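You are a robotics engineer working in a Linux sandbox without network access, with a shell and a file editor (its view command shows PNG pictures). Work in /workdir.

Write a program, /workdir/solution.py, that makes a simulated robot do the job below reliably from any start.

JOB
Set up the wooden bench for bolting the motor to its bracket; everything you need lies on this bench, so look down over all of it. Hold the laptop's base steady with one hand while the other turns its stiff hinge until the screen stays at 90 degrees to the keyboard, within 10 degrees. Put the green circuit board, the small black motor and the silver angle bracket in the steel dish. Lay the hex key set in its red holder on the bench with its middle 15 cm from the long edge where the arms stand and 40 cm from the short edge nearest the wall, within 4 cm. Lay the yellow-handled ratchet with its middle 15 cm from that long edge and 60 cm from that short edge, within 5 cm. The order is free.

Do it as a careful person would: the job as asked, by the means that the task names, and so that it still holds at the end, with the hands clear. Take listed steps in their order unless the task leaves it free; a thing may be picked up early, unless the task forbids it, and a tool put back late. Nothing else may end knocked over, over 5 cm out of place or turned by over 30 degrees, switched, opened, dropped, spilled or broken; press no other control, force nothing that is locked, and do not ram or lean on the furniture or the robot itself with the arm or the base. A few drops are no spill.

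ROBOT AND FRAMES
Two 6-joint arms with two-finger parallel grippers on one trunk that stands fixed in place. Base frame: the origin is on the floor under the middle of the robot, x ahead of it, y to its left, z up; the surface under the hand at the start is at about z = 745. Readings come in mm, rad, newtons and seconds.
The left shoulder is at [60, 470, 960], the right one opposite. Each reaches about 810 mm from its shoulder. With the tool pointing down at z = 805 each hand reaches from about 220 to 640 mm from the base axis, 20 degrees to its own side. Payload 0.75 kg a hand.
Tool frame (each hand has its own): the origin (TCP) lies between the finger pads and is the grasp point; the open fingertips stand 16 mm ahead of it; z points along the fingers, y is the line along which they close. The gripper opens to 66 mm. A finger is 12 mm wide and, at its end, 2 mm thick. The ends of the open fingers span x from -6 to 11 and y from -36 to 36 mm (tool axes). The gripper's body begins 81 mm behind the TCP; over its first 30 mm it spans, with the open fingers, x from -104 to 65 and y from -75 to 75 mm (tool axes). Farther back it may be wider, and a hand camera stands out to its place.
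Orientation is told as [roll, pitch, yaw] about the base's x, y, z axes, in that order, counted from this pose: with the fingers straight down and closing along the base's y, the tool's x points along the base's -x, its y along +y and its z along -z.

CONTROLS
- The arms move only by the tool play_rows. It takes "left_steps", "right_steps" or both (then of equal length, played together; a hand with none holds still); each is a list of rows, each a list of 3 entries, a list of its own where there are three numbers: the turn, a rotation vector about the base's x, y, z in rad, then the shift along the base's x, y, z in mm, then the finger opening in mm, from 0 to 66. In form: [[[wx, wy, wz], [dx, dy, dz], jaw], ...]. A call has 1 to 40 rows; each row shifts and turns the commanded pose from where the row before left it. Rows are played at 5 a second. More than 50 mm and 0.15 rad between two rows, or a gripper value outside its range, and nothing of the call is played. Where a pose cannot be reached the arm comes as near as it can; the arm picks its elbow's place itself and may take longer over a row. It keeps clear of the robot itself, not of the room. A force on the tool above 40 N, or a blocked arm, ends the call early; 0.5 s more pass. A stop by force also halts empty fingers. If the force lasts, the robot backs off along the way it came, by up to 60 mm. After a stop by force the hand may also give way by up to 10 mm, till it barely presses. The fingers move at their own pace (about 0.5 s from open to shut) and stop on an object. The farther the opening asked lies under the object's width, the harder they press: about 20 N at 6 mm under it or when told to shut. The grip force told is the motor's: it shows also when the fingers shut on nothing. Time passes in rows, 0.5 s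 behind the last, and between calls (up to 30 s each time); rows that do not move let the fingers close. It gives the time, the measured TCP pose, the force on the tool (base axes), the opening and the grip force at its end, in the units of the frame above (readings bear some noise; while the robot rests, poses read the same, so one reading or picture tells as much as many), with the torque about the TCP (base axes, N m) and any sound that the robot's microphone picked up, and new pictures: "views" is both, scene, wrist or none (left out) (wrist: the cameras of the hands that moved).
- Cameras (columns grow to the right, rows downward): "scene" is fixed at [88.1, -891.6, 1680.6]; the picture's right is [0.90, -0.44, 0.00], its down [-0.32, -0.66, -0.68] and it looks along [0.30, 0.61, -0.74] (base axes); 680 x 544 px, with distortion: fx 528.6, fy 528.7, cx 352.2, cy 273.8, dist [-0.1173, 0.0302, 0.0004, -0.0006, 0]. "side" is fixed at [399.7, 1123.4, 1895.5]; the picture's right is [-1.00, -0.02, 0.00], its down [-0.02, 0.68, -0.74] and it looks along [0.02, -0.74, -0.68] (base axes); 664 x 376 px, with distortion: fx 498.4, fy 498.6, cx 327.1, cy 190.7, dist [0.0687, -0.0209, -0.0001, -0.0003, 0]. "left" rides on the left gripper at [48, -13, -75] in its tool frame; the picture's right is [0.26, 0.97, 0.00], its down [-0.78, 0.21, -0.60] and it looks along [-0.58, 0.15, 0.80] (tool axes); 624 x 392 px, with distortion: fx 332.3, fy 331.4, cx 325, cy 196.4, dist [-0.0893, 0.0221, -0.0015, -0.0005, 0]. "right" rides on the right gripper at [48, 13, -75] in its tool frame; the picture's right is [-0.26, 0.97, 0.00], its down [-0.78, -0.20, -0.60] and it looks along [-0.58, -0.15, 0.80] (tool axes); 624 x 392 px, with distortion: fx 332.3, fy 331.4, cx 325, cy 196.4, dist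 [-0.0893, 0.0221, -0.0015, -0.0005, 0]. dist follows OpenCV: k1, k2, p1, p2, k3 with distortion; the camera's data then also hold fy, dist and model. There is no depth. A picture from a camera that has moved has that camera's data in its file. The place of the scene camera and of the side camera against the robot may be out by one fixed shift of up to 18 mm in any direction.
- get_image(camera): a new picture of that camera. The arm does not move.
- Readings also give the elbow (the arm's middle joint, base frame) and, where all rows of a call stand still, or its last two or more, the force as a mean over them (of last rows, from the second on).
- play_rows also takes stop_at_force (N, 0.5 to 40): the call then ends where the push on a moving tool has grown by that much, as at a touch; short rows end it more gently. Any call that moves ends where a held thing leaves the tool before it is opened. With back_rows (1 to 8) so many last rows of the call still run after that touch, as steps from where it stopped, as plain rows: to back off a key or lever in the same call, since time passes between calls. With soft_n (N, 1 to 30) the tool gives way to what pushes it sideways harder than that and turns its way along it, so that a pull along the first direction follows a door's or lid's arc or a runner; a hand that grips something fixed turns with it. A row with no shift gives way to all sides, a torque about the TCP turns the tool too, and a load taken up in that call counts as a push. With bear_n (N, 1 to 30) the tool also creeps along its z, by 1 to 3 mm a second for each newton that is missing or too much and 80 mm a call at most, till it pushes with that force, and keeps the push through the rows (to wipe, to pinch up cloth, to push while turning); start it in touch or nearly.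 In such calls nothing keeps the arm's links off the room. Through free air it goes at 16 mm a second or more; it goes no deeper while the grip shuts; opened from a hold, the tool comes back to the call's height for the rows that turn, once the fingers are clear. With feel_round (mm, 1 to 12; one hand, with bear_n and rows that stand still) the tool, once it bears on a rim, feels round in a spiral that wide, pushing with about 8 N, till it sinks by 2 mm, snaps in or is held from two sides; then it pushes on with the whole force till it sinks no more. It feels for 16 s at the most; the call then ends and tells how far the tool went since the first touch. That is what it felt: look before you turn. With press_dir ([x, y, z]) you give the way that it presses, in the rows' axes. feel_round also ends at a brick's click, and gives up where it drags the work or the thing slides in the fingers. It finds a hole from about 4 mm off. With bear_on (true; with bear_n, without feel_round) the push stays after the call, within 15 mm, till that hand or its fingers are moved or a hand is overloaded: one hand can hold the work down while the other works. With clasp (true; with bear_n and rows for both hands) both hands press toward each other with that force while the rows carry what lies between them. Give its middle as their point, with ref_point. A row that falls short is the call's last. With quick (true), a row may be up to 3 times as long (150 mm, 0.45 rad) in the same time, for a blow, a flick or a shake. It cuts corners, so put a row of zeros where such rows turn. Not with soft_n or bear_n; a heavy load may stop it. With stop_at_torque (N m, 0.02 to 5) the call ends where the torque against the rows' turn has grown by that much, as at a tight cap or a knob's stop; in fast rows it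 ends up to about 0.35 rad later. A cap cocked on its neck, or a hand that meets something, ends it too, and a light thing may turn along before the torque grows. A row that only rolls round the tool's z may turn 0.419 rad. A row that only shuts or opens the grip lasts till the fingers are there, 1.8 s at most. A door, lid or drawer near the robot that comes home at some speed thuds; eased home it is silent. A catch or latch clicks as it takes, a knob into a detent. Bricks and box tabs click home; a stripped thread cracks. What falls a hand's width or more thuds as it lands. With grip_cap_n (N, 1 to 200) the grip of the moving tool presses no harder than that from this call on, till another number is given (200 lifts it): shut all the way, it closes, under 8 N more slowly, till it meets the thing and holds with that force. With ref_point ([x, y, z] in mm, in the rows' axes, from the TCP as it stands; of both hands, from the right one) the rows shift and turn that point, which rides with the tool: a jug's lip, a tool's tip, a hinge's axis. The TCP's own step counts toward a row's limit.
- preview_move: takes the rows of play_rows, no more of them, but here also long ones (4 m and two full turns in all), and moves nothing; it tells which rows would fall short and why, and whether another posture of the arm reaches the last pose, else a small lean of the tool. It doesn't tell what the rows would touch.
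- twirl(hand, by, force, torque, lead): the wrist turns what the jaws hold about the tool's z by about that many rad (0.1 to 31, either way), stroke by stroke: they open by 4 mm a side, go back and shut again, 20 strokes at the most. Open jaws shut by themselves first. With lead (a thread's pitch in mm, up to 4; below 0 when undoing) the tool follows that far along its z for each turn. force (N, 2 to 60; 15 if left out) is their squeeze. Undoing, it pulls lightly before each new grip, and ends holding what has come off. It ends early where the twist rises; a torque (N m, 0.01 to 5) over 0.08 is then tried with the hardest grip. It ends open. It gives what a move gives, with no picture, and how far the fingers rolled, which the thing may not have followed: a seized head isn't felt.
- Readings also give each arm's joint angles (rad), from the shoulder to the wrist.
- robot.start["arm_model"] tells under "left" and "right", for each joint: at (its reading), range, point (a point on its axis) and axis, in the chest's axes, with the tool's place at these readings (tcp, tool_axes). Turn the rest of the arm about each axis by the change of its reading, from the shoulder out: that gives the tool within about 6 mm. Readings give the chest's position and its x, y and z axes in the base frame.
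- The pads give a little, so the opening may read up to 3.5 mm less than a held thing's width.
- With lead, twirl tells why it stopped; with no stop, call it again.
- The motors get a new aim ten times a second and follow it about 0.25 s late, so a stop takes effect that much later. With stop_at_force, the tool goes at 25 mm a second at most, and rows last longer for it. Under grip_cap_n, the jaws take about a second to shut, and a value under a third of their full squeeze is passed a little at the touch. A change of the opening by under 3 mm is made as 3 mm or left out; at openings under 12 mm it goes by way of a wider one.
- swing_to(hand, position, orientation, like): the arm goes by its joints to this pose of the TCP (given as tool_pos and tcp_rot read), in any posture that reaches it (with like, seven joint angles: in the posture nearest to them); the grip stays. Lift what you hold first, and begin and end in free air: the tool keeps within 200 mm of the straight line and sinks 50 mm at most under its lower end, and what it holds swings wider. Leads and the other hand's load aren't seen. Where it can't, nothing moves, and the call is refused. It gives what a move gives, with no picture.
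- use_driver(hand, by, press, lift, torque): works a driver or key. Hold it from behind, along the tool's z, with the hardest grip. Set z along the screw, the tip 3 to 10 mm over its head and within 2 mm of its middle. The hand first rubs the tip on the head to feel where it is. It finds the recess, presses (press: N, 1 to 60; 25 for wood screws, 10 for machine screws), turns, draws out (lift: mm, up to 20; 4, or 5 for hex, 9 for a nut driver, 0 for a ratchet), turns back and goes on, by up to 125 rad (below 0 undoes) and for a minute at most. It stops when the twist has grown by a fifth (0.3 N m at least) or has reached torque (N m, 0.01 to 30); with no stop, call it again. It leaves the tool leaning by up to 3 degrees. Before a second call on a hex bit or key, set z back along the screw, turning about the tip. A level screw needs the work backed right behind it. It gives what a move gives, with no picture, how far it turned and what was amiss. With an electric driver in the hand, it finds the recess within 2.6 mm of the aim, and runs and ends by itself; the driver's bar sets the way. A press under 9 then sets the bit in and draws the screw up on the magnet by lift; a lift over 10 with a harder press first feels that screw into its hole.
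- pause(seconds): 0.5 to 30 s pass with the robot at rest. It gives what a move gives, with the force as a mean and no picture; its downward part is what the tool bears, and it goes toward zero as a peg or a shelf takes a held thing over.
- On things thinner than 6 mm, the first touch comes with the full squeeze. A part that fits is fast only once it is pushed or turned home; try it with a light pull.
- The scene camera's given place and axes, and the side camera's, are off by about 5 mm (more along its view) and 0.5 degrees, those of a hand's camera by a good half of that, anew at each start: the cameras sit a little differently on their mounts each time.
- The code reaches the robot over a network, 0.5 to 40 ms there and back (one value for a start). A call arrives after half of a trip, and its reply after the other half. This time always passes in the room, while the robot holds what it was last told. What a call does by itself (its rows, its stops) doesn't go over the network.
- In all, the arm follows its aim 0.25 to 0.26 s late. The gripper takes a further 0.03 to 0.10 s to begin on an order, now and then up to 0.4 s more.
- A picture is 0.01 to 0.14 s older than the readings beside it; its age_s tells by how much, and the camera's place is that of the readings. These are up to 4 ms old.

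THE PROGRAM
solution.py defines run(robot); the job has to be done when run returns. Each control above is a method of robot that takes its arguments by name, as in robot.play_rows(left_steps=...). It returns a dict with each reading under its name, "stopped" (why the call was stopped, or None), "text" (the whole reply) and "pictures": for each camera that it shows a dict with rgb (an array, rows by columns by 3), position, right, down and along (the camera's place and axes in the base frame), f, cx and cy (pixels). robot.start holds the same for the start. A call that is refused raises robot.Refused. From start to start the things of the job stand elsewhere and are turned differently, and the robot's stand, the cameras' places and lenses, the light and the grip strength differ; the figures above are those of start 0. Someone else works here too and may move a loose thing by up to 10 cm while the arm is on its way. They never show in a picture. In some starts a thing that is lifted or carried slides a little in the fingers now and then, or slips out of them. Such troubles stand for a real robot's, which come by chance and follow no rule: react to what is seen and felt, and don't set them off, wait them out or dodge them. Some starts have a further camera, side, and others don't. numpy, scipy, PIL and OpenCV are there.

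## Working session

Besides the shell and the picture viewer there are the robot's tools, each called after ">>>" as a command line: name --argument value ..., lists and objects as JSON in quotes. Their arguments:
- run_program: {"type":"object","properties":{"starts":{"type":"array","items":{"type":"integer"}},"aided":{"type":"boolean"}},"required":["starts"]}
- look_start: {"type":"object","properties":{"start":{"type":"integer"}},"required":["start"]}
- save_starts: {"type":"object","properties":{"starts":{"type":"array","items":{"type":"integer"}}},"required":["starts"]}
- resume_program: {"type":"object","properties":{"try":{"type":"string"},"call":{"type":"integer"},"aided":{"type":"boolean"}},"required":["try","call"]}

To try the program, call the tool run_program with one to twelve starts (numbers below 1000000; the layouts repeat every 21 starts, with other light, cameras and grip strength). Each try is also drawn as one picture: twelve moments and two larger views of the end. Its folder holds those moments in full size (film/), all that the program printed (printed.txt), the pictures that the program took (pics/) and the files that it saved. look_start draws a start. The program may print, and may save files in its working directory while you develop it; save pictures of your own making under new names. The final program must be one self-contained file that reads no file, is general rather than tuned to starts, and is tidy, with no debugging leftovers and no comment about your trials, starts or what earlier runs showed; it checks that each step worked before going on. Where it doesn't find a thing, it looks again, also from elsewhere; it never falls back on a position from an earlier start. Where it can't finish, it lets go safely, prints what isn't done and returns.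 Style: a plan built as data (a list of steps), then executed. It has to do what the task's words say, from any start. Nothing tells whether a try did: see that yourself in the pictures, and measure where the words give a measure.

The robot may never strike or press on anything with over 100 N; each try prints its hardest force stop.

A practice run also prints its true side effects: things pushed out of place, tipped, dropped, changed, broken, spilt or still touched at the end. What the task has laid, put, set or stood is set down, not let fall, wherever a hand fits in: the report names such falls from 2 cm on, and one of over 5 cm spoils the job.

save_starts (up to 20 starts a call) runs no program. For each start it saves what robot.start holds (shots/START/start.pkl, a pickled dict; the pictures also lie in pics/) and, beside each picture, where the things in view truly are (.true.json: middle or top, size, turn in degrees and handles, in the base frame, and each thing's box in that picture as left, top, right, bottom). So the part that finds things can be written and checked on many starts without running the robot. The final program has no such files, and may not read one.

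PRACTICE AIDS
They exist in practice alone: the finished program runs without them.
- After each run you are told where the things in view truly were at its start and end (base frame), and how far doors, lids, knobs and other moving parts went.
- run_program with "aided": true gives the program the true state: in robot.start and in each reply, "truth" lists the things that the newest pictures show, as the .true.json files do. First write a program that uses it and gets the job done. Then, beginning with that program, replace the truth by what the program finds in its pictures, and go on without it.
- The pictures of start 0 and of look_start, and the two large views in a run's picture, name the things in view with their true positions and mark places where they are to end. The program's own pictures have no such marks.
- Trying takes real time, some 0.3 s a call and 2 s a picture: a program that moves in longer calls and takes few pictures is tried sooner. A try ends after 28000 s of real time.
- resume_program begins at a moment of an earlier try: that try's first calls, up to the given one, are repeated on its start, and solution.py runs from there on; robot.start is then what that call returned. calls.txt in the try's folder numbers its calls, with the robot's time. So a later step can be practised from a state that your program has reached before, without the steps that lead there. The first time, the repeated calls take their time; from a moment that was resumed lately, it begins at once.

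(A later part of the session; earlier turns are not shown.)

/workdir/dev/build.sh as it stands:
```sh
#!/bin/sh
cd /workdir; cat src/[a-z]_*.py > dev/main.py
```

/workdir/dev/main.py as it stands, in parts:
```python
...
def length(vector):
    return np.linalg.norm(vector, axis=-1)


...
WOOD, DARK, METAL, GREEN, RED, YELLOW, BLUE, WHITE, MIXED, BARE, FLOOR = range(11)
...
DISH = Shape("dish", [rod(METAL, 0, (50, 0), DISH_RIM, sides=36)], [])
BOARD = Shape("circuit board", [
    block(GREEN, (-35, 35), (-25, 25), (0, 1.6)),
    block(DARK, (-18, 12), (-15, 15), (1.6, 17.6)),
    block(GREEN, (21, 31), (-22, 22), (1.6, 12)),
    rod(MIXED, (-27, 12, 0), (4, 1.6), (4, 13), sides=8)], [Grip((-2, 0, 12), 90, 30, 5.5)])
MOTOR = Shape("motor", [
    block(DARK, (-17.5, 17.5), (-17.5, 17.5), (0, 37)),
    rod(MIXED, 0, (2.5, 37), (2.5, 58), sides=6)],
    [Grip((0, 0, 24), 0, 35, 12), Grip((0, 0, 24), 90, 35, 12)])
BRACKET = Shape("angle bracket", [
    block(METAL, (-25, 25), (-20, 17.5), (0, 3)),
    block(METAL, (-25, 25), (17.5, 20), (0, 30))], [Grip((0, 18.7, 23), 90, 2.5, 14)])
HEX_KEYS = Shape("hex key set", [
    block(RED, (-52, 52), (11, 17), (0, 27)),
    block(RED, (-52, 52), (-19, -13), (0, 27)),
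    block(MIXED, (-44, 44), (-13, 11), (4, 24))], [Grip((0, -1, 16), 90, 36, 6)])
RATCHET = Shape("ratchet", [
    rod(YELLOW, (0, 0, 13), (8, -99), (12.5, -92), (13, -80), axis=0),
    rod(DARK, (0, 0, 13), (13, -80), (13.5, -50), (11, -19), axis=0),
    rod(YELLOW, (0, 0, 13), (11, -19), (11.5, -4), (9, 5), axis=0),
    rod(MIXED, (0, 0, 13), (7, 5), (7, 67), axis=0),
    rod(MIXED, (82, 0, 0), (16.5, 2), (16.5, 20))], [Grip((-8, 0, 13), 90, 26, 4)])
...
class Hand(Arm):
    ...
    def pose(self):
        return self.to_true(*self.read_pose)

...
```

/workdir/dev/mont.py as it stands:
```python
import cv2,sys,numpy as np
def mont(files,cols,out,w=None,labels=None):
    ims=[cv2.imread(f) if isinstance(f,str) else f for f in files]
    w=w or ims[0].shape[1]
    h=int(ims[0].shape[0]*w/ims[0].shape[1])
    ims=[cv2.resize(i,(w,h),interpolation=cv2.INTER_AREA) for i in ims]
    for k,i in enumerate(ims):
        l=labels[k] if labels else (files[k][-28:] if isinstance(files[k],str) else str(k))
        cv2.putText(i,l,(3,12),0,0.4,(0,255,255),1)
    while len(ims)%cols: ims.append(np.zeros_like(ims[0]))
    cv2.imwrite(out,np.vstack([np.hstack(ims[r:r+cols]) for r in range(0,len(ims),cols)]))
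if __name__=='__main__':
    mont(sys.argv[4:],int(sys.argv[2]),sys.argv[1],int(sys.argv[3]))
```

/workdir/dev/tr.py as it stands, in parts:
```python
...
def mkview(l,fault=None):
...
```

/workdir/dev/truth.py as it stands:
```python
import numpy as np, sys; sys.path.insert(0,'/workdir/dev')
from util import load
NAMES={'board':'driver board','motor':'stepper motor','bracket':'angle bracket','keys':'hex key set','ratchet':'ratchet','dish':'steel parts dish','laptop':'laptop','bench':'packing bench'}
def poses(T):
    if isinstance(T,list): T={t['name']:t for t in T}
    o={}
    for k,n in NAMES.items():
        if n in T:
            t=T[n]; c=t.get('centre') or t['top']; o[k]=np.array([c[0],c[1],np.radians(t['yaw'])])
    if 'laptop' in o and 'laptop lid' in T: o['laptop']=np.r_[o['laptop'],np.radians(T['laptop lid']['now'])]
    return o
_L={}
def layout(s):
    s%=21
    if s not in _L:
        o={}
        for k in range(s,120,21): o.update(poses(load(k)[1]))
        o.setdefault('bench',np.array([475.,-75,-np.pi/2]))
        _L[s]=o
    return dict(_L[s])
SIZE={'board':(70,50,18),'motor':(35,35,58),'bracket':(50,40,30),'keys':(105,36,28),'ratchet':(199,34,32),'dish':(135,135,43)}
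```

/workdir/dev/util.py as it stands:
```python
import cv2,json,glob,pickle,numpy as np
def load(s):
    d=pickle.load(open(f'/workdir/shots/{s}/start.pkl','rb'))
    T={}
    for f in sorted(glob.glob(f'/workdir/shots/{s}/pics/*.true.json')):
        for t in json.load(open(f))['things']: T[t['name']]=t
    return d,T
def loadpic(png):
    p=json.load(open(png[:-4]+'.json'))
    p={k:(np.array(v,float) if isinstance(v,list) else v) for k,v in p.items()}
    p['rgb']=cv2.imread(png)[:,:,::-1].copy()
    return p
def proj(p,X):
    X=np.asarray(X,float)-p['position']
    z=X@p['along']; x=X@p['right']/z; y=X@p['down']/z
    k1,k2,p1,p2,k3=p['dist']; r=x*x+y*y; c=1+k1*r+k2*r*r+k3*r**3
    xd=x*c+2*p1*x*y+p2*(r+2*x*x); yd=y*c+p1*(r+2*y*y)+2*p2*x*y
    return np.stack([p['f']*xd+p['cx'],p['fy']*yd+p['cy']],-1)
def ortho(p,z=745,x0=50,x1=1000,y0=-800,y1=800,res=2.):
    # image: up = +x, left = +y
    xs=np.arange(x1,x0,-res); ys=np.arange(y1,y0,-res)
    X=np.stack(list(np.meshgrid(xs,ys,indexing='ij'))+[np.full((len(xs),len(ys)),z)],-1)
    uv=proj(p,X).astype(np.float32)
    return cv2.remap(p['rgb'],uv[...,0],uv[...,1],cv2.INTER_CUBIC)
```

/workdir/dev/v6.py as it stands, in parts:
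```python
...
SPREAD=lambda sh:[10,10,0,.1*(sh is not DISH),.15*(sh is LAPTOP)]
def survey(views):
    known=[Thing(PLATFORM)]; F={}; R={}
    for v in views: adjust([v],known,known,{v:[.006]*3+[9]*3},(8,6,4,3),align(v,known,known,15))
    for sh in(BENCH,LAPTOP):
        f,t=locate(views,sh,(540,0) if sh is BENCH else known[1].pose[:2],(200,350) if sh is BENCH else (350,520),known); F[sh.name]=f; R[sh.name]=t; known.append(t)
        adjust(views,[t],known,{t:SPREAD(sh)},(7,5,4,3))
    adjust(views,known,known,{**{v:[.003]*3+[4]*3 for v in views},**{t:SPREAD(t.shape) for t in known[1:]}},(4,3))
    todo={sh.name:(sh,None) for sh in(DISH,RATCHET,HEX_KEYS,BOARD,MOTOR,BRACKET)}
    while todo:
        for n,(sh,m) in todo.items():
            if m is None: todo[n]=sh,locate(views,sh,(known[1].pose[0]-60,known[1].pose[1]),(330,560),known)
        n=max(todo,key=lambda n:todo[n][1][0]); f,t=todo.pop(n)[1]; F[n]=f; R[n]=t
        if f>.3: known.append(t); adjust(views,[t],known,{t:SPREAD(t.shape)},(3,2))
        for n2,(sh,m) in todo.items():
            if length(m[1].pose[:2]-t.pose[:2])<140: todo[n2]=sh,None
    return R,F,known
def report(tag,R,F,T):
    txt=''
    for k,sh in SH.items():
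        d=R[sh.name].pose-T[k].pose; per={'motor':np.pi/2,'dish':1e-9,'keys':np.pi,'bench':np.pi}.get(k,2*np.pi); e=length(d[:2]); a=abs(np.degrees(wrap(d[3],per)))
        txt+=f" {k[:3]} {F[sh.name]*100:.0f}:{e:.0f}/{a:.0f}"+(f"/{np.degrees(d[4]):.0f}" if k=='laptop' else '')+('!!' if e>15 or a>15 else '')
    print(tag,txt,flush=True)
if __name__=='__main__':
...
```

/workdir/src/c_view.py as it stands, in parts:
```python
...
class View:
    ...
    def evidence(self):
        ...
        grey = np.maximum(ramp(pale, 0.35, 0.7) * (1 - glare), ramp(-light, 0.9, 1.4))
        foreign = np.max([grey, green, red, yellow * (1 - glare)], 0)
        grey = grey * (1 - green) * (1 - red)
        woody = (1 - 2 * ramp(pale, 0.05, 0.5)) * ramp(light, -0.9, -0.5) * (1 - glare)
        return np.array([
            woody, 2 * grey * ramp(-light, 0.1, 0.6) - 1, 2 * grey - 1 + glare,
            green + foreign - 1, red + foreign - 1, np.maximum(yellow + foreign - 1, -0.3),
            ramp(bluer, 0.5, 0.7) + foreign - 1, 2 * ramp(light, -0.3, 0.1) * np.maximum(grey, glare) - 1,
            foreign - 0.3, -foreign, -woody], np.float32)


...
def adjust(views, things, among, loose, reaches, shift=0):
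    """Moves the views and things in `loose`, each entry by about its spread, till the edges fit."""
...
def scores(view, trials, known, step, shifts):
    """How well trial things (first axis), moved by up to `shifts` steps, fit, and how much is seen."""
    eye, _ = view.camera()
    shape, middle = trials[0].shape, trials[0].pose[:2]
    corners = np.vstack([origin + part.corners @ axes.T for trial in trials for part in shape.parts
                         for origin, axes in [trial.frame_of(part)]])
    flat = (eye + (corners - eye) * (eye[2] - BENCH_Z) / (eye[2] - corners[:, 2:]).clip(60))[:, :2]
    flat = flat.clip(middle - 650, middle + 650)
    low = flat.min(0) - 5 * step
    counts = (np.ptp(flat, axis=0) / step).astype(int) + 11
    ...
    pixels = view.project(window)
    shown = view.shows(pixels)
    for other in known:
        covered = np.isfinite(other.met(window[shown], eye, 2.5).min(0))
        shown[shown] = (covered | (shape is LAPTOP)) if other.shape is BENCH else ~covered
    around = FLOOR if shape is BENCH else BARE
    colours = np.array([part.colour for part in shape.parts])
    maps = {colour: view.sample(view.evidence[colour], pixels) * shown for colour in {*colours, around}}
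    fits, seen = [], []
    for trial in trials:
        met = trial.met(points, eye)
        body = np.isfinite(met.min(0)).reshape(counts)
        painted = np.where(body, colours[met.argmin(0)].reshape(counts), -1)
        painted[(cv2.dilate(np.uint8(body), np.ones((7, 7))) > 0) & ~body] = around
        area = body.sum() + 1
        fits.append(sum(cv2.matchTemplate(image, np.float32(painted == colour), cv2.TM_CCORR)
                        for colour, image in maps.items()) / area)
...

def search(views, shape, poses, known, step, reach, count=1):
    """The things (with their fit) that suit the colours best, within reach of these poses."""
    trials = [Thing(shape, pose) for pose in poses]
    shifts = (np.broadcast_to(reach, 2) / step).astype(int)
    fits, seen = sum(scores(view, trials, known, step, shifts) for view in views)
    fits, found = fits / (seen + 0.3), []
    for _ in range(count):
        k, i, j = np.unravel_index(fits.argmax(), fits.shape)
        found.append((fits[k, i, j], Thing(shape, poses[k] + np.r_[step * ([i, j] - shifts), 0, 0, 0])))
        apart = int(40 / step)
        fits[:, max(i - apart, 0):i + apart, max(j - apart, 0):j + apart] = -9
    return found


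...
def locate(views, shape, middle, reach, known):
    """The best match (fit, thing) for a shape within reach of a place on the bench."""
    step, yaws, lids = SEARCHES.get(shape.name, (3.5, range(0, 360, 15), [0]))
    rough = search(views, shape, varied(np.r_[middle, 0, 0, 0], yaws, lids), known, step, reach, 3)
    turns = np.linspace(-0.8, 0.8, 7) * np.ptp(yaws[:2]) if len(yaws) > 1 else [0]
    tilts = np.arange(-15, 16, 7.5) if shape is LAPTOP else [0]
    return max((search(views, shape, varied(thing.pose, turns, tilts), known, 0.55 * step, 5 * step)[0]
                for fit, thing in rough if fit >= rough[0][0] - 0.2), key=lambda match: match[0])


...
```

```bash
cd /workdir; cat > dev/v7.py <<'E'
from tr import *
ims=[]
for a in sys.argv[1:]:
    st,i=a.split(':'); l=pickle.load(open(f'runs/013_start{st}/log.pkl','rb'))[int(i)]; v=mkview(l); E=v.evidence
    u=lambda *x:cv2.resize((np.dstack(x)*127+127).clip(0,255).astype(np.uint8),(680,500))
    ims+=[cv2.resize(l['pic']['rgb'][:,:,::-1],(680,500)),u(*[E[WOOD]]*3),u(E[METAL],E[GREEN],np.maximum(E[RED],E[YELLOW])),u(E[BLUE],E[DARK],E[WHITE])]
mont(ims,4,'dev/m.png',500)
E
python3 dev/v7.py 1:2 1:3 18:2 20:2
```

```text
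(no output)
```

View /workdir/dev/m.png

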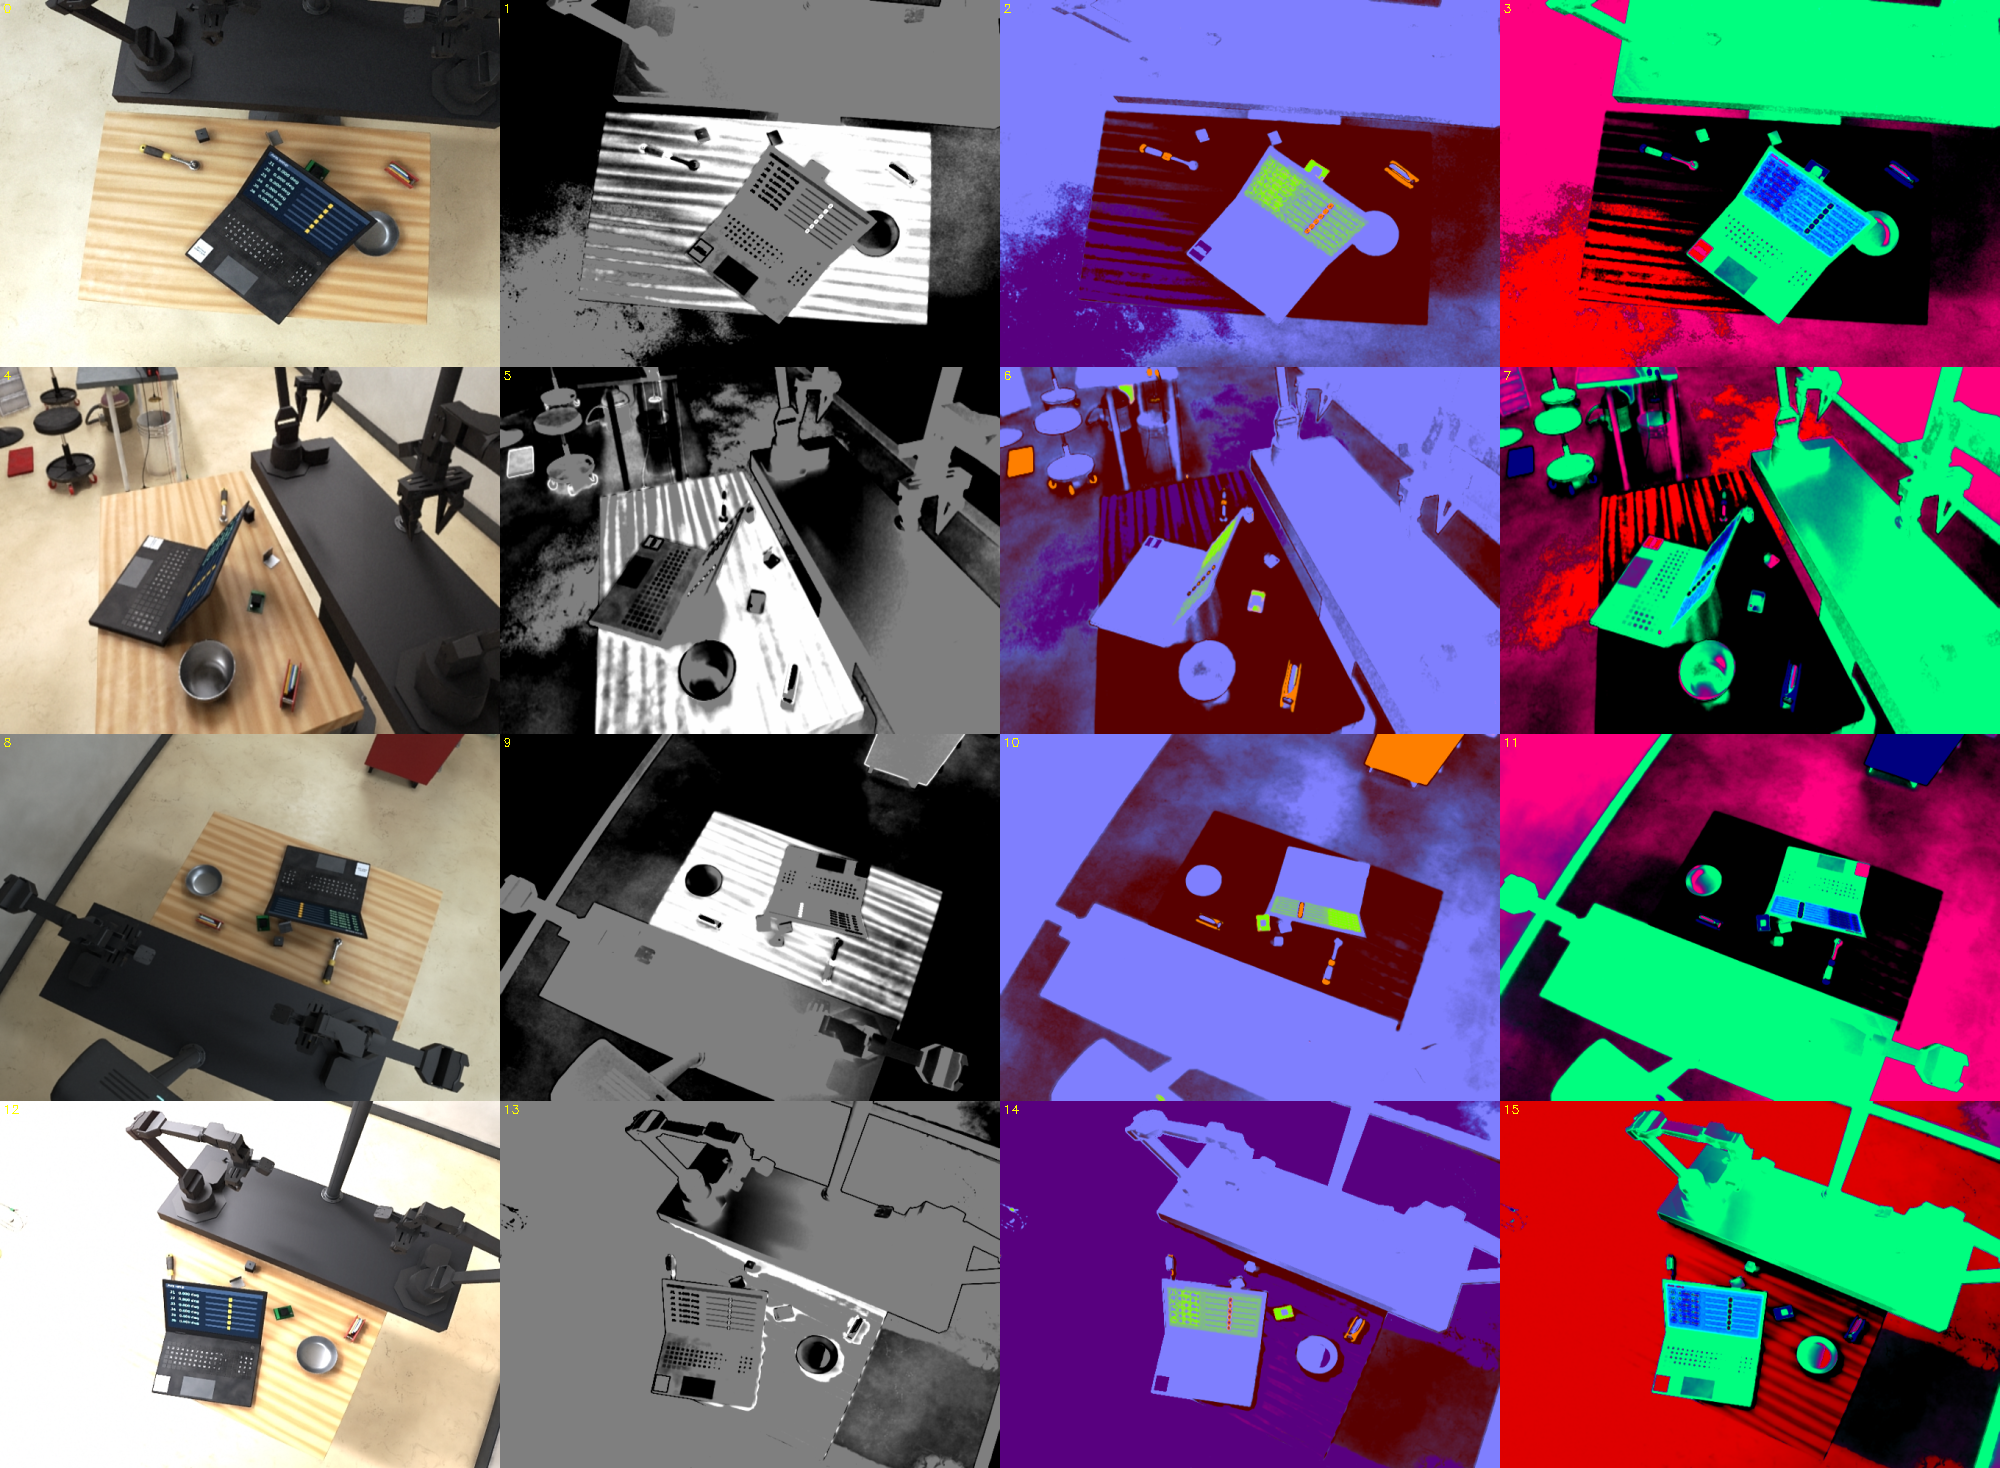

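```bash
cd /workdir; python3 - <<'E'
s=open('src/c_view.py').read()
a=s.index('    fits, seen = [], []'); b=s.index('def search(')
s=s[:a]+'''    fits, areas = [], []
    for trial in trials:
        met = trial.met(points, eye)
        body = np.isfinite(met.min(0)).reshape(counts)
        painted = np.where(body, colours[met.argmin(0)].reshape(counts), -1)
        painted[(cv2.dilate(np.uint8(body), np.ones((7, 7))) > 0) & ~body] = around
        areas.append(body.sum() + 1)
        fits.append(sum(cv2.matchTemplate(image, np.float32(painted == colour), cv2.TM_CCORR)
                        for colour, image in maps.items()))
    return np.array(fits) / np.mean(areas)


'''+s[b:]
s=s.replace('''    fits, seen = sum(scores(view, trials, known, step, shifts) for view in views)
    fits, found = fits / (seen + 0.3), []
''','''    fits, found = sum(scores(view, trials, known, step, shifts) for view in views), []
''').replace('''moved by up to `shifts` steps, fit, and how much is seen.''','''moved by up to `shifts` steps, suit the colours.''')
s=s.replace("foreign - 0.3, -foreign, -woody]","1.3 * foreign - 0.3, -0.6 * foreign, -woody]").replace("fit >= rough[0][0] - 0.2)","fit >= min(rough[0][0], 0.6 * rough[0][0]))")
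open('src/c_view.py','w').write(s)
s=open('dev/v6.py').read()
a=s.index('    todo={'); b=s.index('    return R,F')
s=s[:a]+'''    def find(sh,known):
        f,t=locate(views,sh,(known[1].pose[0]-60,known[1].pose[1]),(300,540),known)
        adjust(views,[t],known+[t],{t:SPREAD(t.shape)},(3,2)); return f,t
    for sh in(DISH,HEX_KEYS,BOARD,RATCHET):
        f,t=find(sh,known); F[sh.name]=f; R[sh.name]=t
        if f>.1: known.append(t)
    o=[]
    for a,b in((MOTOR,BRACKET),(BRACKET,MOTOR)):
        x=find(a,known); o.append((x,find(b,known+[x[1]])))
    o.sort(key=lambda p:-p[0][0]-p[1][0]); F['margin']=sum(x[0] for x in o[0])-sum(x[0] for x in o[1]) if length(o[0][0][1].pose[:2]-o[1][1][1].pose[:2])>20 else 9
    for f,t in o[0]: F[t.shape.name]=f; R[t.shape.name]=t
'''+s[b:]
s=s.replace("print(tag,txt,flush=True)","print(tag,txt,f\"m{F['margin']:.2f}\",flush=True)")
open('dev/v6.py','w').write(s)
E
sh dev/build.sh; export OMP_NUM_THREADS=1 OPENBLAS_NUM_THREADS=1; (python3 dev/v6.py scene,side 0 1 3 20 79 66 > /tmp/a.txt 2>&1 & python3 dev/v6.py scene,side 18 17 15 113 27 93 > /tmp/b.txt 2>&1; wait); cat /tmp/a.txt /tmp/b.txt | cut -c1-200; python3 -m cProfile -s tottime dev/v6.py scene,side 3 | head -14 | cut -c1-150
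```

```text
0 19s  boa 77:0/1 mot 117:3/2 bra 44:6/150!! key 99:1/1 rat 69:2/0 dis 164:2/0 lap 139:3/0/-0 ben 96:7/1 m0.44
1 19s  boa 95:3/1 mot 90:2/2 bra 89:0/174!! key 130:3/0 rat 60:1/0 dis 156:4/0 lap 142:4/0/0 ben 68:1/0 m9.00
3 17s  boa 95:1/0 mot 70:3/0 bra 73:0/1 key 102:1/1 rat 74:1/1 dis 167:4/0 lap 162:1/0/1 ben 89:2/0 m0.63
20 18s  boa 78:0/1 mot 109:1/6 bra 16:4/10 key 103:1/0 rat 55:0/0 dis 160:3/0 lap 153:1/0/1 ben 47:0/0 m9.00
79 16s  boa 75:1/0 mot 110:3/2 bra 98:1/4 key 119:1/1 rat 89:4/1 dis 181:2/0 lap 174:3/0/0 ben 91:1/0 m9.00
66 17s  boa 85:1/1 mot 110:1/14 bra 129:1/1 key 99:2/0 rat 106:1/0 dis 185:1/0 lap 172:1/0/-0 ben 89:0/0 m9.00
18 19s  boa 97:1/0 mot 137:2/5 bra 115:7/89!! key 70:2/0 rat 93:2/1 dis 184:2/0 lap 142:1/0/1 ben 81:48/0!! m9.00
17 20s  boa 83:2/0 mot 86:0/8 bra 14:2/2 key 101:1/1 rat 43:3/1 dis 80:3/0 lap 167:2/1/0 ben 106:1/0 m9.00
15 16s  boa 33:2/175!! mot 102:1/1 bra 86:2/0 key 50:15/2 rat 86:2/1 dis 179:1/0 lap 151:2/0/-0 ben 94:1/0 m9.00
113 17s  boa 94:2/1 mot 23:650/31!! bra 94:2/2 key 91:1/0 rat 45:1/1 dis 173:2/0 lap 107:2/0/-18 ben 64:257/42!! m9.00
27 17s  boa 48:3/0 mot 25:3/10 bra 34:107/81!! key 88:1/1 rat 36:291/12!! dis 98:2/0 lap 74:4/1/2 ben 67:1/0 m9.00
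93 17s  boa 63:1/2 mot 90:2/5 bra 1:214/76!! key 106:3/0 rat 80:0/1 dis 155:5/0 lap 152:0/0/2 ben 110:2/0 m9.00
3 18s  boa 95:1/0 mot 70:3/0 bra 73:0/1 key 102:1/1 rat 74:1/1 dis 167:4/0 lap 162:1/0/1 ben 89:2/0 m0.63
         735931 function calls (719905 primitive calls) in 18.893 seconds

   Ordered by: internal time

   ncalls  tottime  percall  cumtime  percall filename:lineno(function)
     3214   13.558    0.004   13.558    0.004 {matchTemplate}
     4424    2.007    0.000    2.219    0.001 main.py:147(met)
     1534    0.553    0.000    2.916    0.002 main.py:230(met)
       54    0.405    0.007   17.808    0.330 main.py:440(scores)
    14185    0.282    0.000    0.282    0.000 {method 'reduce' of 'numpy.ufunc' objects}
      634    0.157    0.000    0.256    0.000 main.py:271(project)
   991/29    0.131    0.000   17.832    0.615 {built-in method builtins.sum}
     4176    0.127    0.000   13.685    0.003 main.py:467(<genexpr>)
```

```bash
cd /workdir; wc -l src/*.py; cat src/a_base.py src/b_shapes.py
```

```text
  107 src/a_base.py
  141 src/b_shapes.py
  255 src/c_view.py
  252 src/d_arm.py
   96 src/e_lid.py
  110 src/f_moves.py
  961 total
"""Sets up the bench: laptop screen upright, parts in the dish, tools at their places.

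Lengths are in mm and angles in rad, in the robot's base frame. Things are found by
fitting simple shapes to the pictures; every move is checked against those shapes.
"""
from collections import namedtuple
from functools import cached_property
from itertools import product

import cv2
import numpy as np
from scipy.sparse.csgraph import dijkstra
from scipy.spatial import ConvexHull
from scipy.spatial.transform import Rotation

BENCH_Z = 745.0
UP = np.array([0.0, 0.0, 1.0])
TOOL_DOWN = np.diag([-1.0, 1.0, -1.0])
rad = np.radians


class Trouble(Exception):
    """A step did not work; it may be tried again."""


# ------------------------------------------------------------------ geometry

def turn(vector):
    """Rotation matrices of rotation vectors, in any array shape."""
    vector = np.asarray(vector, float)
    return Rotation.from_rotvec(vector.reshape(-1, 3)).as_matrix().reshape(vector.shape + (3,))


def about(axis, angle):
    """Rotation matrices about the x (0), y (1) or z (2) axis."""
    angle = np.asarray(angle, float)
    i, j = (axis + 1) % 3, (axis + 2) % 3
    out = np.zeros(angle.shape + (3, 3))
    out[..., axis, axis] = 1
    out[..., i, i] = out[..., j, j] = np.cos(angle)
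    out[..., j, i] = np.sin(angle)
    out[..., i, j] = -out[..., j, i]
    return out


def inverse(rot):
    return np.swapaxes(rot, -1, -2)


def rotate(rot, vector):
    return (rot @ np.asarray(vector, float)[..., None])[..., 0]


def turn_between(rot_from, rot_to):
    return Rotation.from_matrix(rot_to @ inverse(rot_from)).as_rotvec()


def length(vector):
    return np.linalg.norm(vector, axis=-1)


def heading(vector):
    return np.arctan2(vector[..., 1], vector[..., 0])


def wrap(angle, period=2 * np.pi):
    return (angle + period / 2) % period - period / 2


def grid(*axes):
    """All combinations of the values, one combination to a row."""
    return np.array(list(product(*axes)), float)


def best_first(merit, count):
    order = np.argsort(-merit)[:count]
    return order[np.isfinite(merit[order])]


def leaning(lean, toward, spin):
    """Tool axes that point down, lean toward a heading and are spun about the fingers."""
    return about(2, toward) @ about(1, -np.asarray(lean)) @ about(2, spin) @ TOOL_DOWN


# An obstacle: a box whose faces are moved out, and whose edges are rounded, by `pad`.
Solid = namedtuple("Solid", "middle axes half pad")


def solid(low, high, origin=np.zeros(3), axes=np.eye(3), pad=0.0):
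    low, high = np.array(low, float), np.array(high, float)
    return Solid(origin + axes @ (low + high) / 2, axes, (high - low) / 2, pad)


def distance(points, solids, far=120.0):
    """Distance of each point from the nearest solid, below zero inside one and at most `far`."""
    flat = np.ascontiguousarray(points.reshape(-1, 3).T, np.float32)
    nearest = np.full(flat.shape[1], far, np.float32)
    for middle, axes, half, pad in solids:
        near = np.arange(flat.shape[1])
        for k, extent in sorted(enumerate(np.abs(axes) @ half + pad + far), reverse=True):
            near = near[np.abs(flat[k, near] - middle[k]) < extent]
        out = np.abs(axes.T @ (flat[:, near] - middle[:, None])) - half[:, None]
        gap = np.minimum(out.max(0), 0) + np.sqrt((out.clip(0) ** 2).sum(0)) - pad
        nearest[near] = np.minimum(nearest[near], gap)
    return nearest.reshape(points.shape[:-1])


# ------------------------------------------------------------------ the shapes of things

WOOD, DARK, METAL, GREEN, RED, YELLOW, BLUE, WHITE, MIXED, BARE, FLOOR = range(11)
LAPTOP_HALF, DECK = np.array([178.5, 125.0]), 19.0
HINGE = np.array([0.0, -119.0, 23.0])
LID_LENGTH, LID_HALF_THICK = 240.0, 3.5
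BENCH_HALF = np.array([325.0, 525.0])
DISH_FLOOR, DISH_RIM = (48.0, 5.0), (70.5, 42.5)        # radius and height
X, Y, LIFT, YAW, LID = range(5)                         # the entries of a thing's pose


class Part:
    """A convex piece of a thing and the colour that it shows."""

    def __init__(self, colour, corners, on_lid=False):
        self.colour, self.corners, self.on_lid = colour, corners, on_lid
        hull = ConvexHull(corners)
        self.planes = np.unique(hull.equations.round(4), axis=0)
        pairs = [(np.delete(hull.simplices[face], k), (face, other))
                 for face, others in enumerate(hull.neighbors) for k, other in enumerate(others)
                 if face < other and hull.equations[face, :3] @ hull.equations[other, :3] < 0.9999]
        self.edges = corners[np.array([ends for ends, _ in pairs])]
        self.edge_planes = hull.equations[np.array([faces for _, faces in pairs])]

    def edge_points(self, spacing, chosen=slice(None)):
        """Points spread along the edges, and each one's direction."""
        start, end = np.moveaxis(self.edges[chosen], 1, 0)
        counts = (length(end - start) / spacing).astype(int) + 1
        edge = np.repeat(np.arange(len(counts)), counts)
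        share = (np.arange(len(edge)) - (np.cumsum(counts) - counts)[edge] + 0.5) / counts[edge]
        along = (end - start)[edge]
        return start[edge] + share[:, None] * along, along / length(along)[:, None]

    def edges_seen(self, eye):
        """Which edges are outlines or sharp creases for an eye at this place."""
        facing = self.edge_planes[..., :3] @ eye + self.edge_planes[..., 3] > 0
        sharp = (self.edge_planes[:, 0, :3] * self.edge_planes[:, 1, :3]).sum(1) < 0.6
        return facing.any(1) & (sharp | ~facing.all(1))

    def met(self, points, eye, grown):
        """At what share of the way from the eye to each point the part is met, if at all."""
        normals = np.float32(self.planes[:, :3])
        outside = np.float32(normals @ eye + self.planes[:, 3] - grown)[:, None]
        closing = normals @ np.float32(eye - points).T + np.float32(1e-6)
        share = outside / closing
        enters = np.where(closing > 0, share, 0).max(0)
        return np.where(enters < np.where(closing < 0, share, 9).min(0), enters, np.inf)


def block(colour, xs, ys, zs, on_lid=False):
    return Part(colour, grid(xs, ys, zs), on_lid)


def rod(colour, middle, *sections, axis=2, sides=12):
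    """A round piece along an axis, from its sections (radius, place along the axis)."""
    rings = [about(2, np.arange(sides) * 2 * np.pi / sides) @ [radius, 0, place]
             for radius, place in sections]
    return Part(colour, np.roll(np.vstack(rings), axis + 1, 1) + middle)


# Where a thing is taken: the point between the pads, the heading of the closing line, the width
# there, and the height of the fingertips over the thing's foot.
Grip = namedtuple("Grip", "point closing width tips")
Shape = namedtuple("Shape", "name parts grips")

BENCH = Shape("bench", [block(WOOD, (-325, 325), (-525, 525), (-30, 0))], [])
PLATFORM = Shape("platform", [block(DARK, (-241.3, 176.5), (-603.3, 603.3), (28, 91))], [])
LAPTOP = Shape("laptop", [
    block(DARK, (-178.5, 178.5), (-125, 125), (0, DECK)),
    block(WHITE, (125, 176), (53, 116), (DECK, DECK + 0.5)),
    block(DARK, (-178.5, 178.5), (-4, LID_LENGTH), (-LID_HALF_THICK, LID_HALF_THICK), True),
    block(BLUE, (-168, 168), (25, 228), (-LID_HALF_THICK - 0.5, -LID_HALF_THICK), True)], [])
DISH = Shape("dish", [rod(METAL, 0, (50, 0), DISH_RIM, sides=36)], [])
BOARD = Shape("circuit board", [
    block(GREEN, (-35, 35), (-25, 25), (0, 1.6)),
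    block(DARK, (-18, 12), (-15, 15), (1.6, 17.6)),
    block(GREEN, (21, 31), (-22, 22), (1.6, 12)),
    rod(MIXED, (-27, 12, 0), (4, 1.6), (4, 13), sides=8)], [Grip((-2, 0, 12), 90, 30, 5.5)])
MOTOR = Shape("motor", [
    block(DARK, (-17.5, 17.5), (-17.5, 17.5), (0, 37)),
    rod(MIXED, 0, (2.5, 37), (2.5, 58), sides=6)],
    [Grip((0, 0, 24), 0, 35, 12), Grip((0, 0, 24), 90, 35, 12)])
BRACKET = Shape("angle bracket", [
    block(METAL, (-25, 25), (-20, 17.5), (0, 3)),
    block(METAL, (-25, 25), (17.5, 20), (0, 30))], [Grip((0, 18.7, 23), 90, 2.5, 14)])
HEX_KEYS = Shape("hex key set", [
    block(RED, (-52, 52), (11, 17), (0, 27)),
    block(RED, (-52, 52), (-19, -13), (0, 27)),
    block(MIXED, (-44, 44), (-13, 11), (4, 24))], [Grip((0, -1, 16), 90, 36, 6)])
RATCHET = Shape("ratchet", [
    rod(YELLOW, (0, 0, 13), (8, -99), (12.5, -92), (13, -80), axis=0),
    rod(DARK, (0, 0, 13), (13, -80), (13.5, -50), (11, -19), axis=0),
    rod(YELLOW, (0, 0, 13), (11, -19), (11.5, -4), (9, 5), axis=0),
    rod(MIXED, (0, 0, 13), (7, 5), (7, 67), axis=0),
    rod(MIXED, (82, 0, 0), (16.5, 2), (16.5, 20))], [Grip((-8, 0, 13), 90, 26, 4)])


def frame(pose):
    """Origin and axes of a thing that stands at this pose, or at each of these poses."""
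    return pose[..., :3] + BENCH_Z * UP, about(2, pose[..., YAW])


def lid_frame(laptop, angle):
    """Origin and axes of the lid: x along the hinge, y up the lid, z out of its back."""
    origin, axes = frame(laptop)
    return origin + axes @ HINGE, axes @ about(0, angle)


class Thing:
    """A shape at a pose."""

    def __init__(self, shape, pose=(0, 0, 0, 0, 0)):
        self.shape, self.pose = shape, np.array(pose, float)

    def frame_of(self, part, pose=None):
        pose = self.pose if pose is None else pose
        return lid_frame(pose, pose[LID]) if part.on_lid else frame(pose)

    def points(self, spacing):
        """Points along all edges, in the thing's own axes."""
        return np.vstack([part.edge_points(spacing)[0] for part in self.shape.parts])

    def met(self, points, eye, grown=0.0):
        """Shares of the way from the eye to the points (columns) at which each part is met."""
        frames = [self.frame_of(part) for part in self.shape.parts]
        return np.array([part.met((points - origin) @ axes, (eye - origin) @ axes, grown)
                         for part, (origin, axes) in zip(self.shape.parts, frames)])

    def solids(self):
        if self.shape is DISH:
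            return self.dish_solids()
        return [solid(part.corners.min(0), part.corners.max(0), *self.frame_of(part))
                for part in self.shape.parts]

    def dish_solids(self):
        origin, _ = frame(self.pose)
        wall = np.subtract(DISH_RIM, DISH_FLOOR)
        return [solid((0, -15, -2), (length(wall), 15, 0), origin + about(2, angle) @ np.insert(DISH_FLOOR, 1, 0),
                      about(2, angle) @ about(1, -heading(wall))) for angle in np.arange(16) * np.pi / 8]
```

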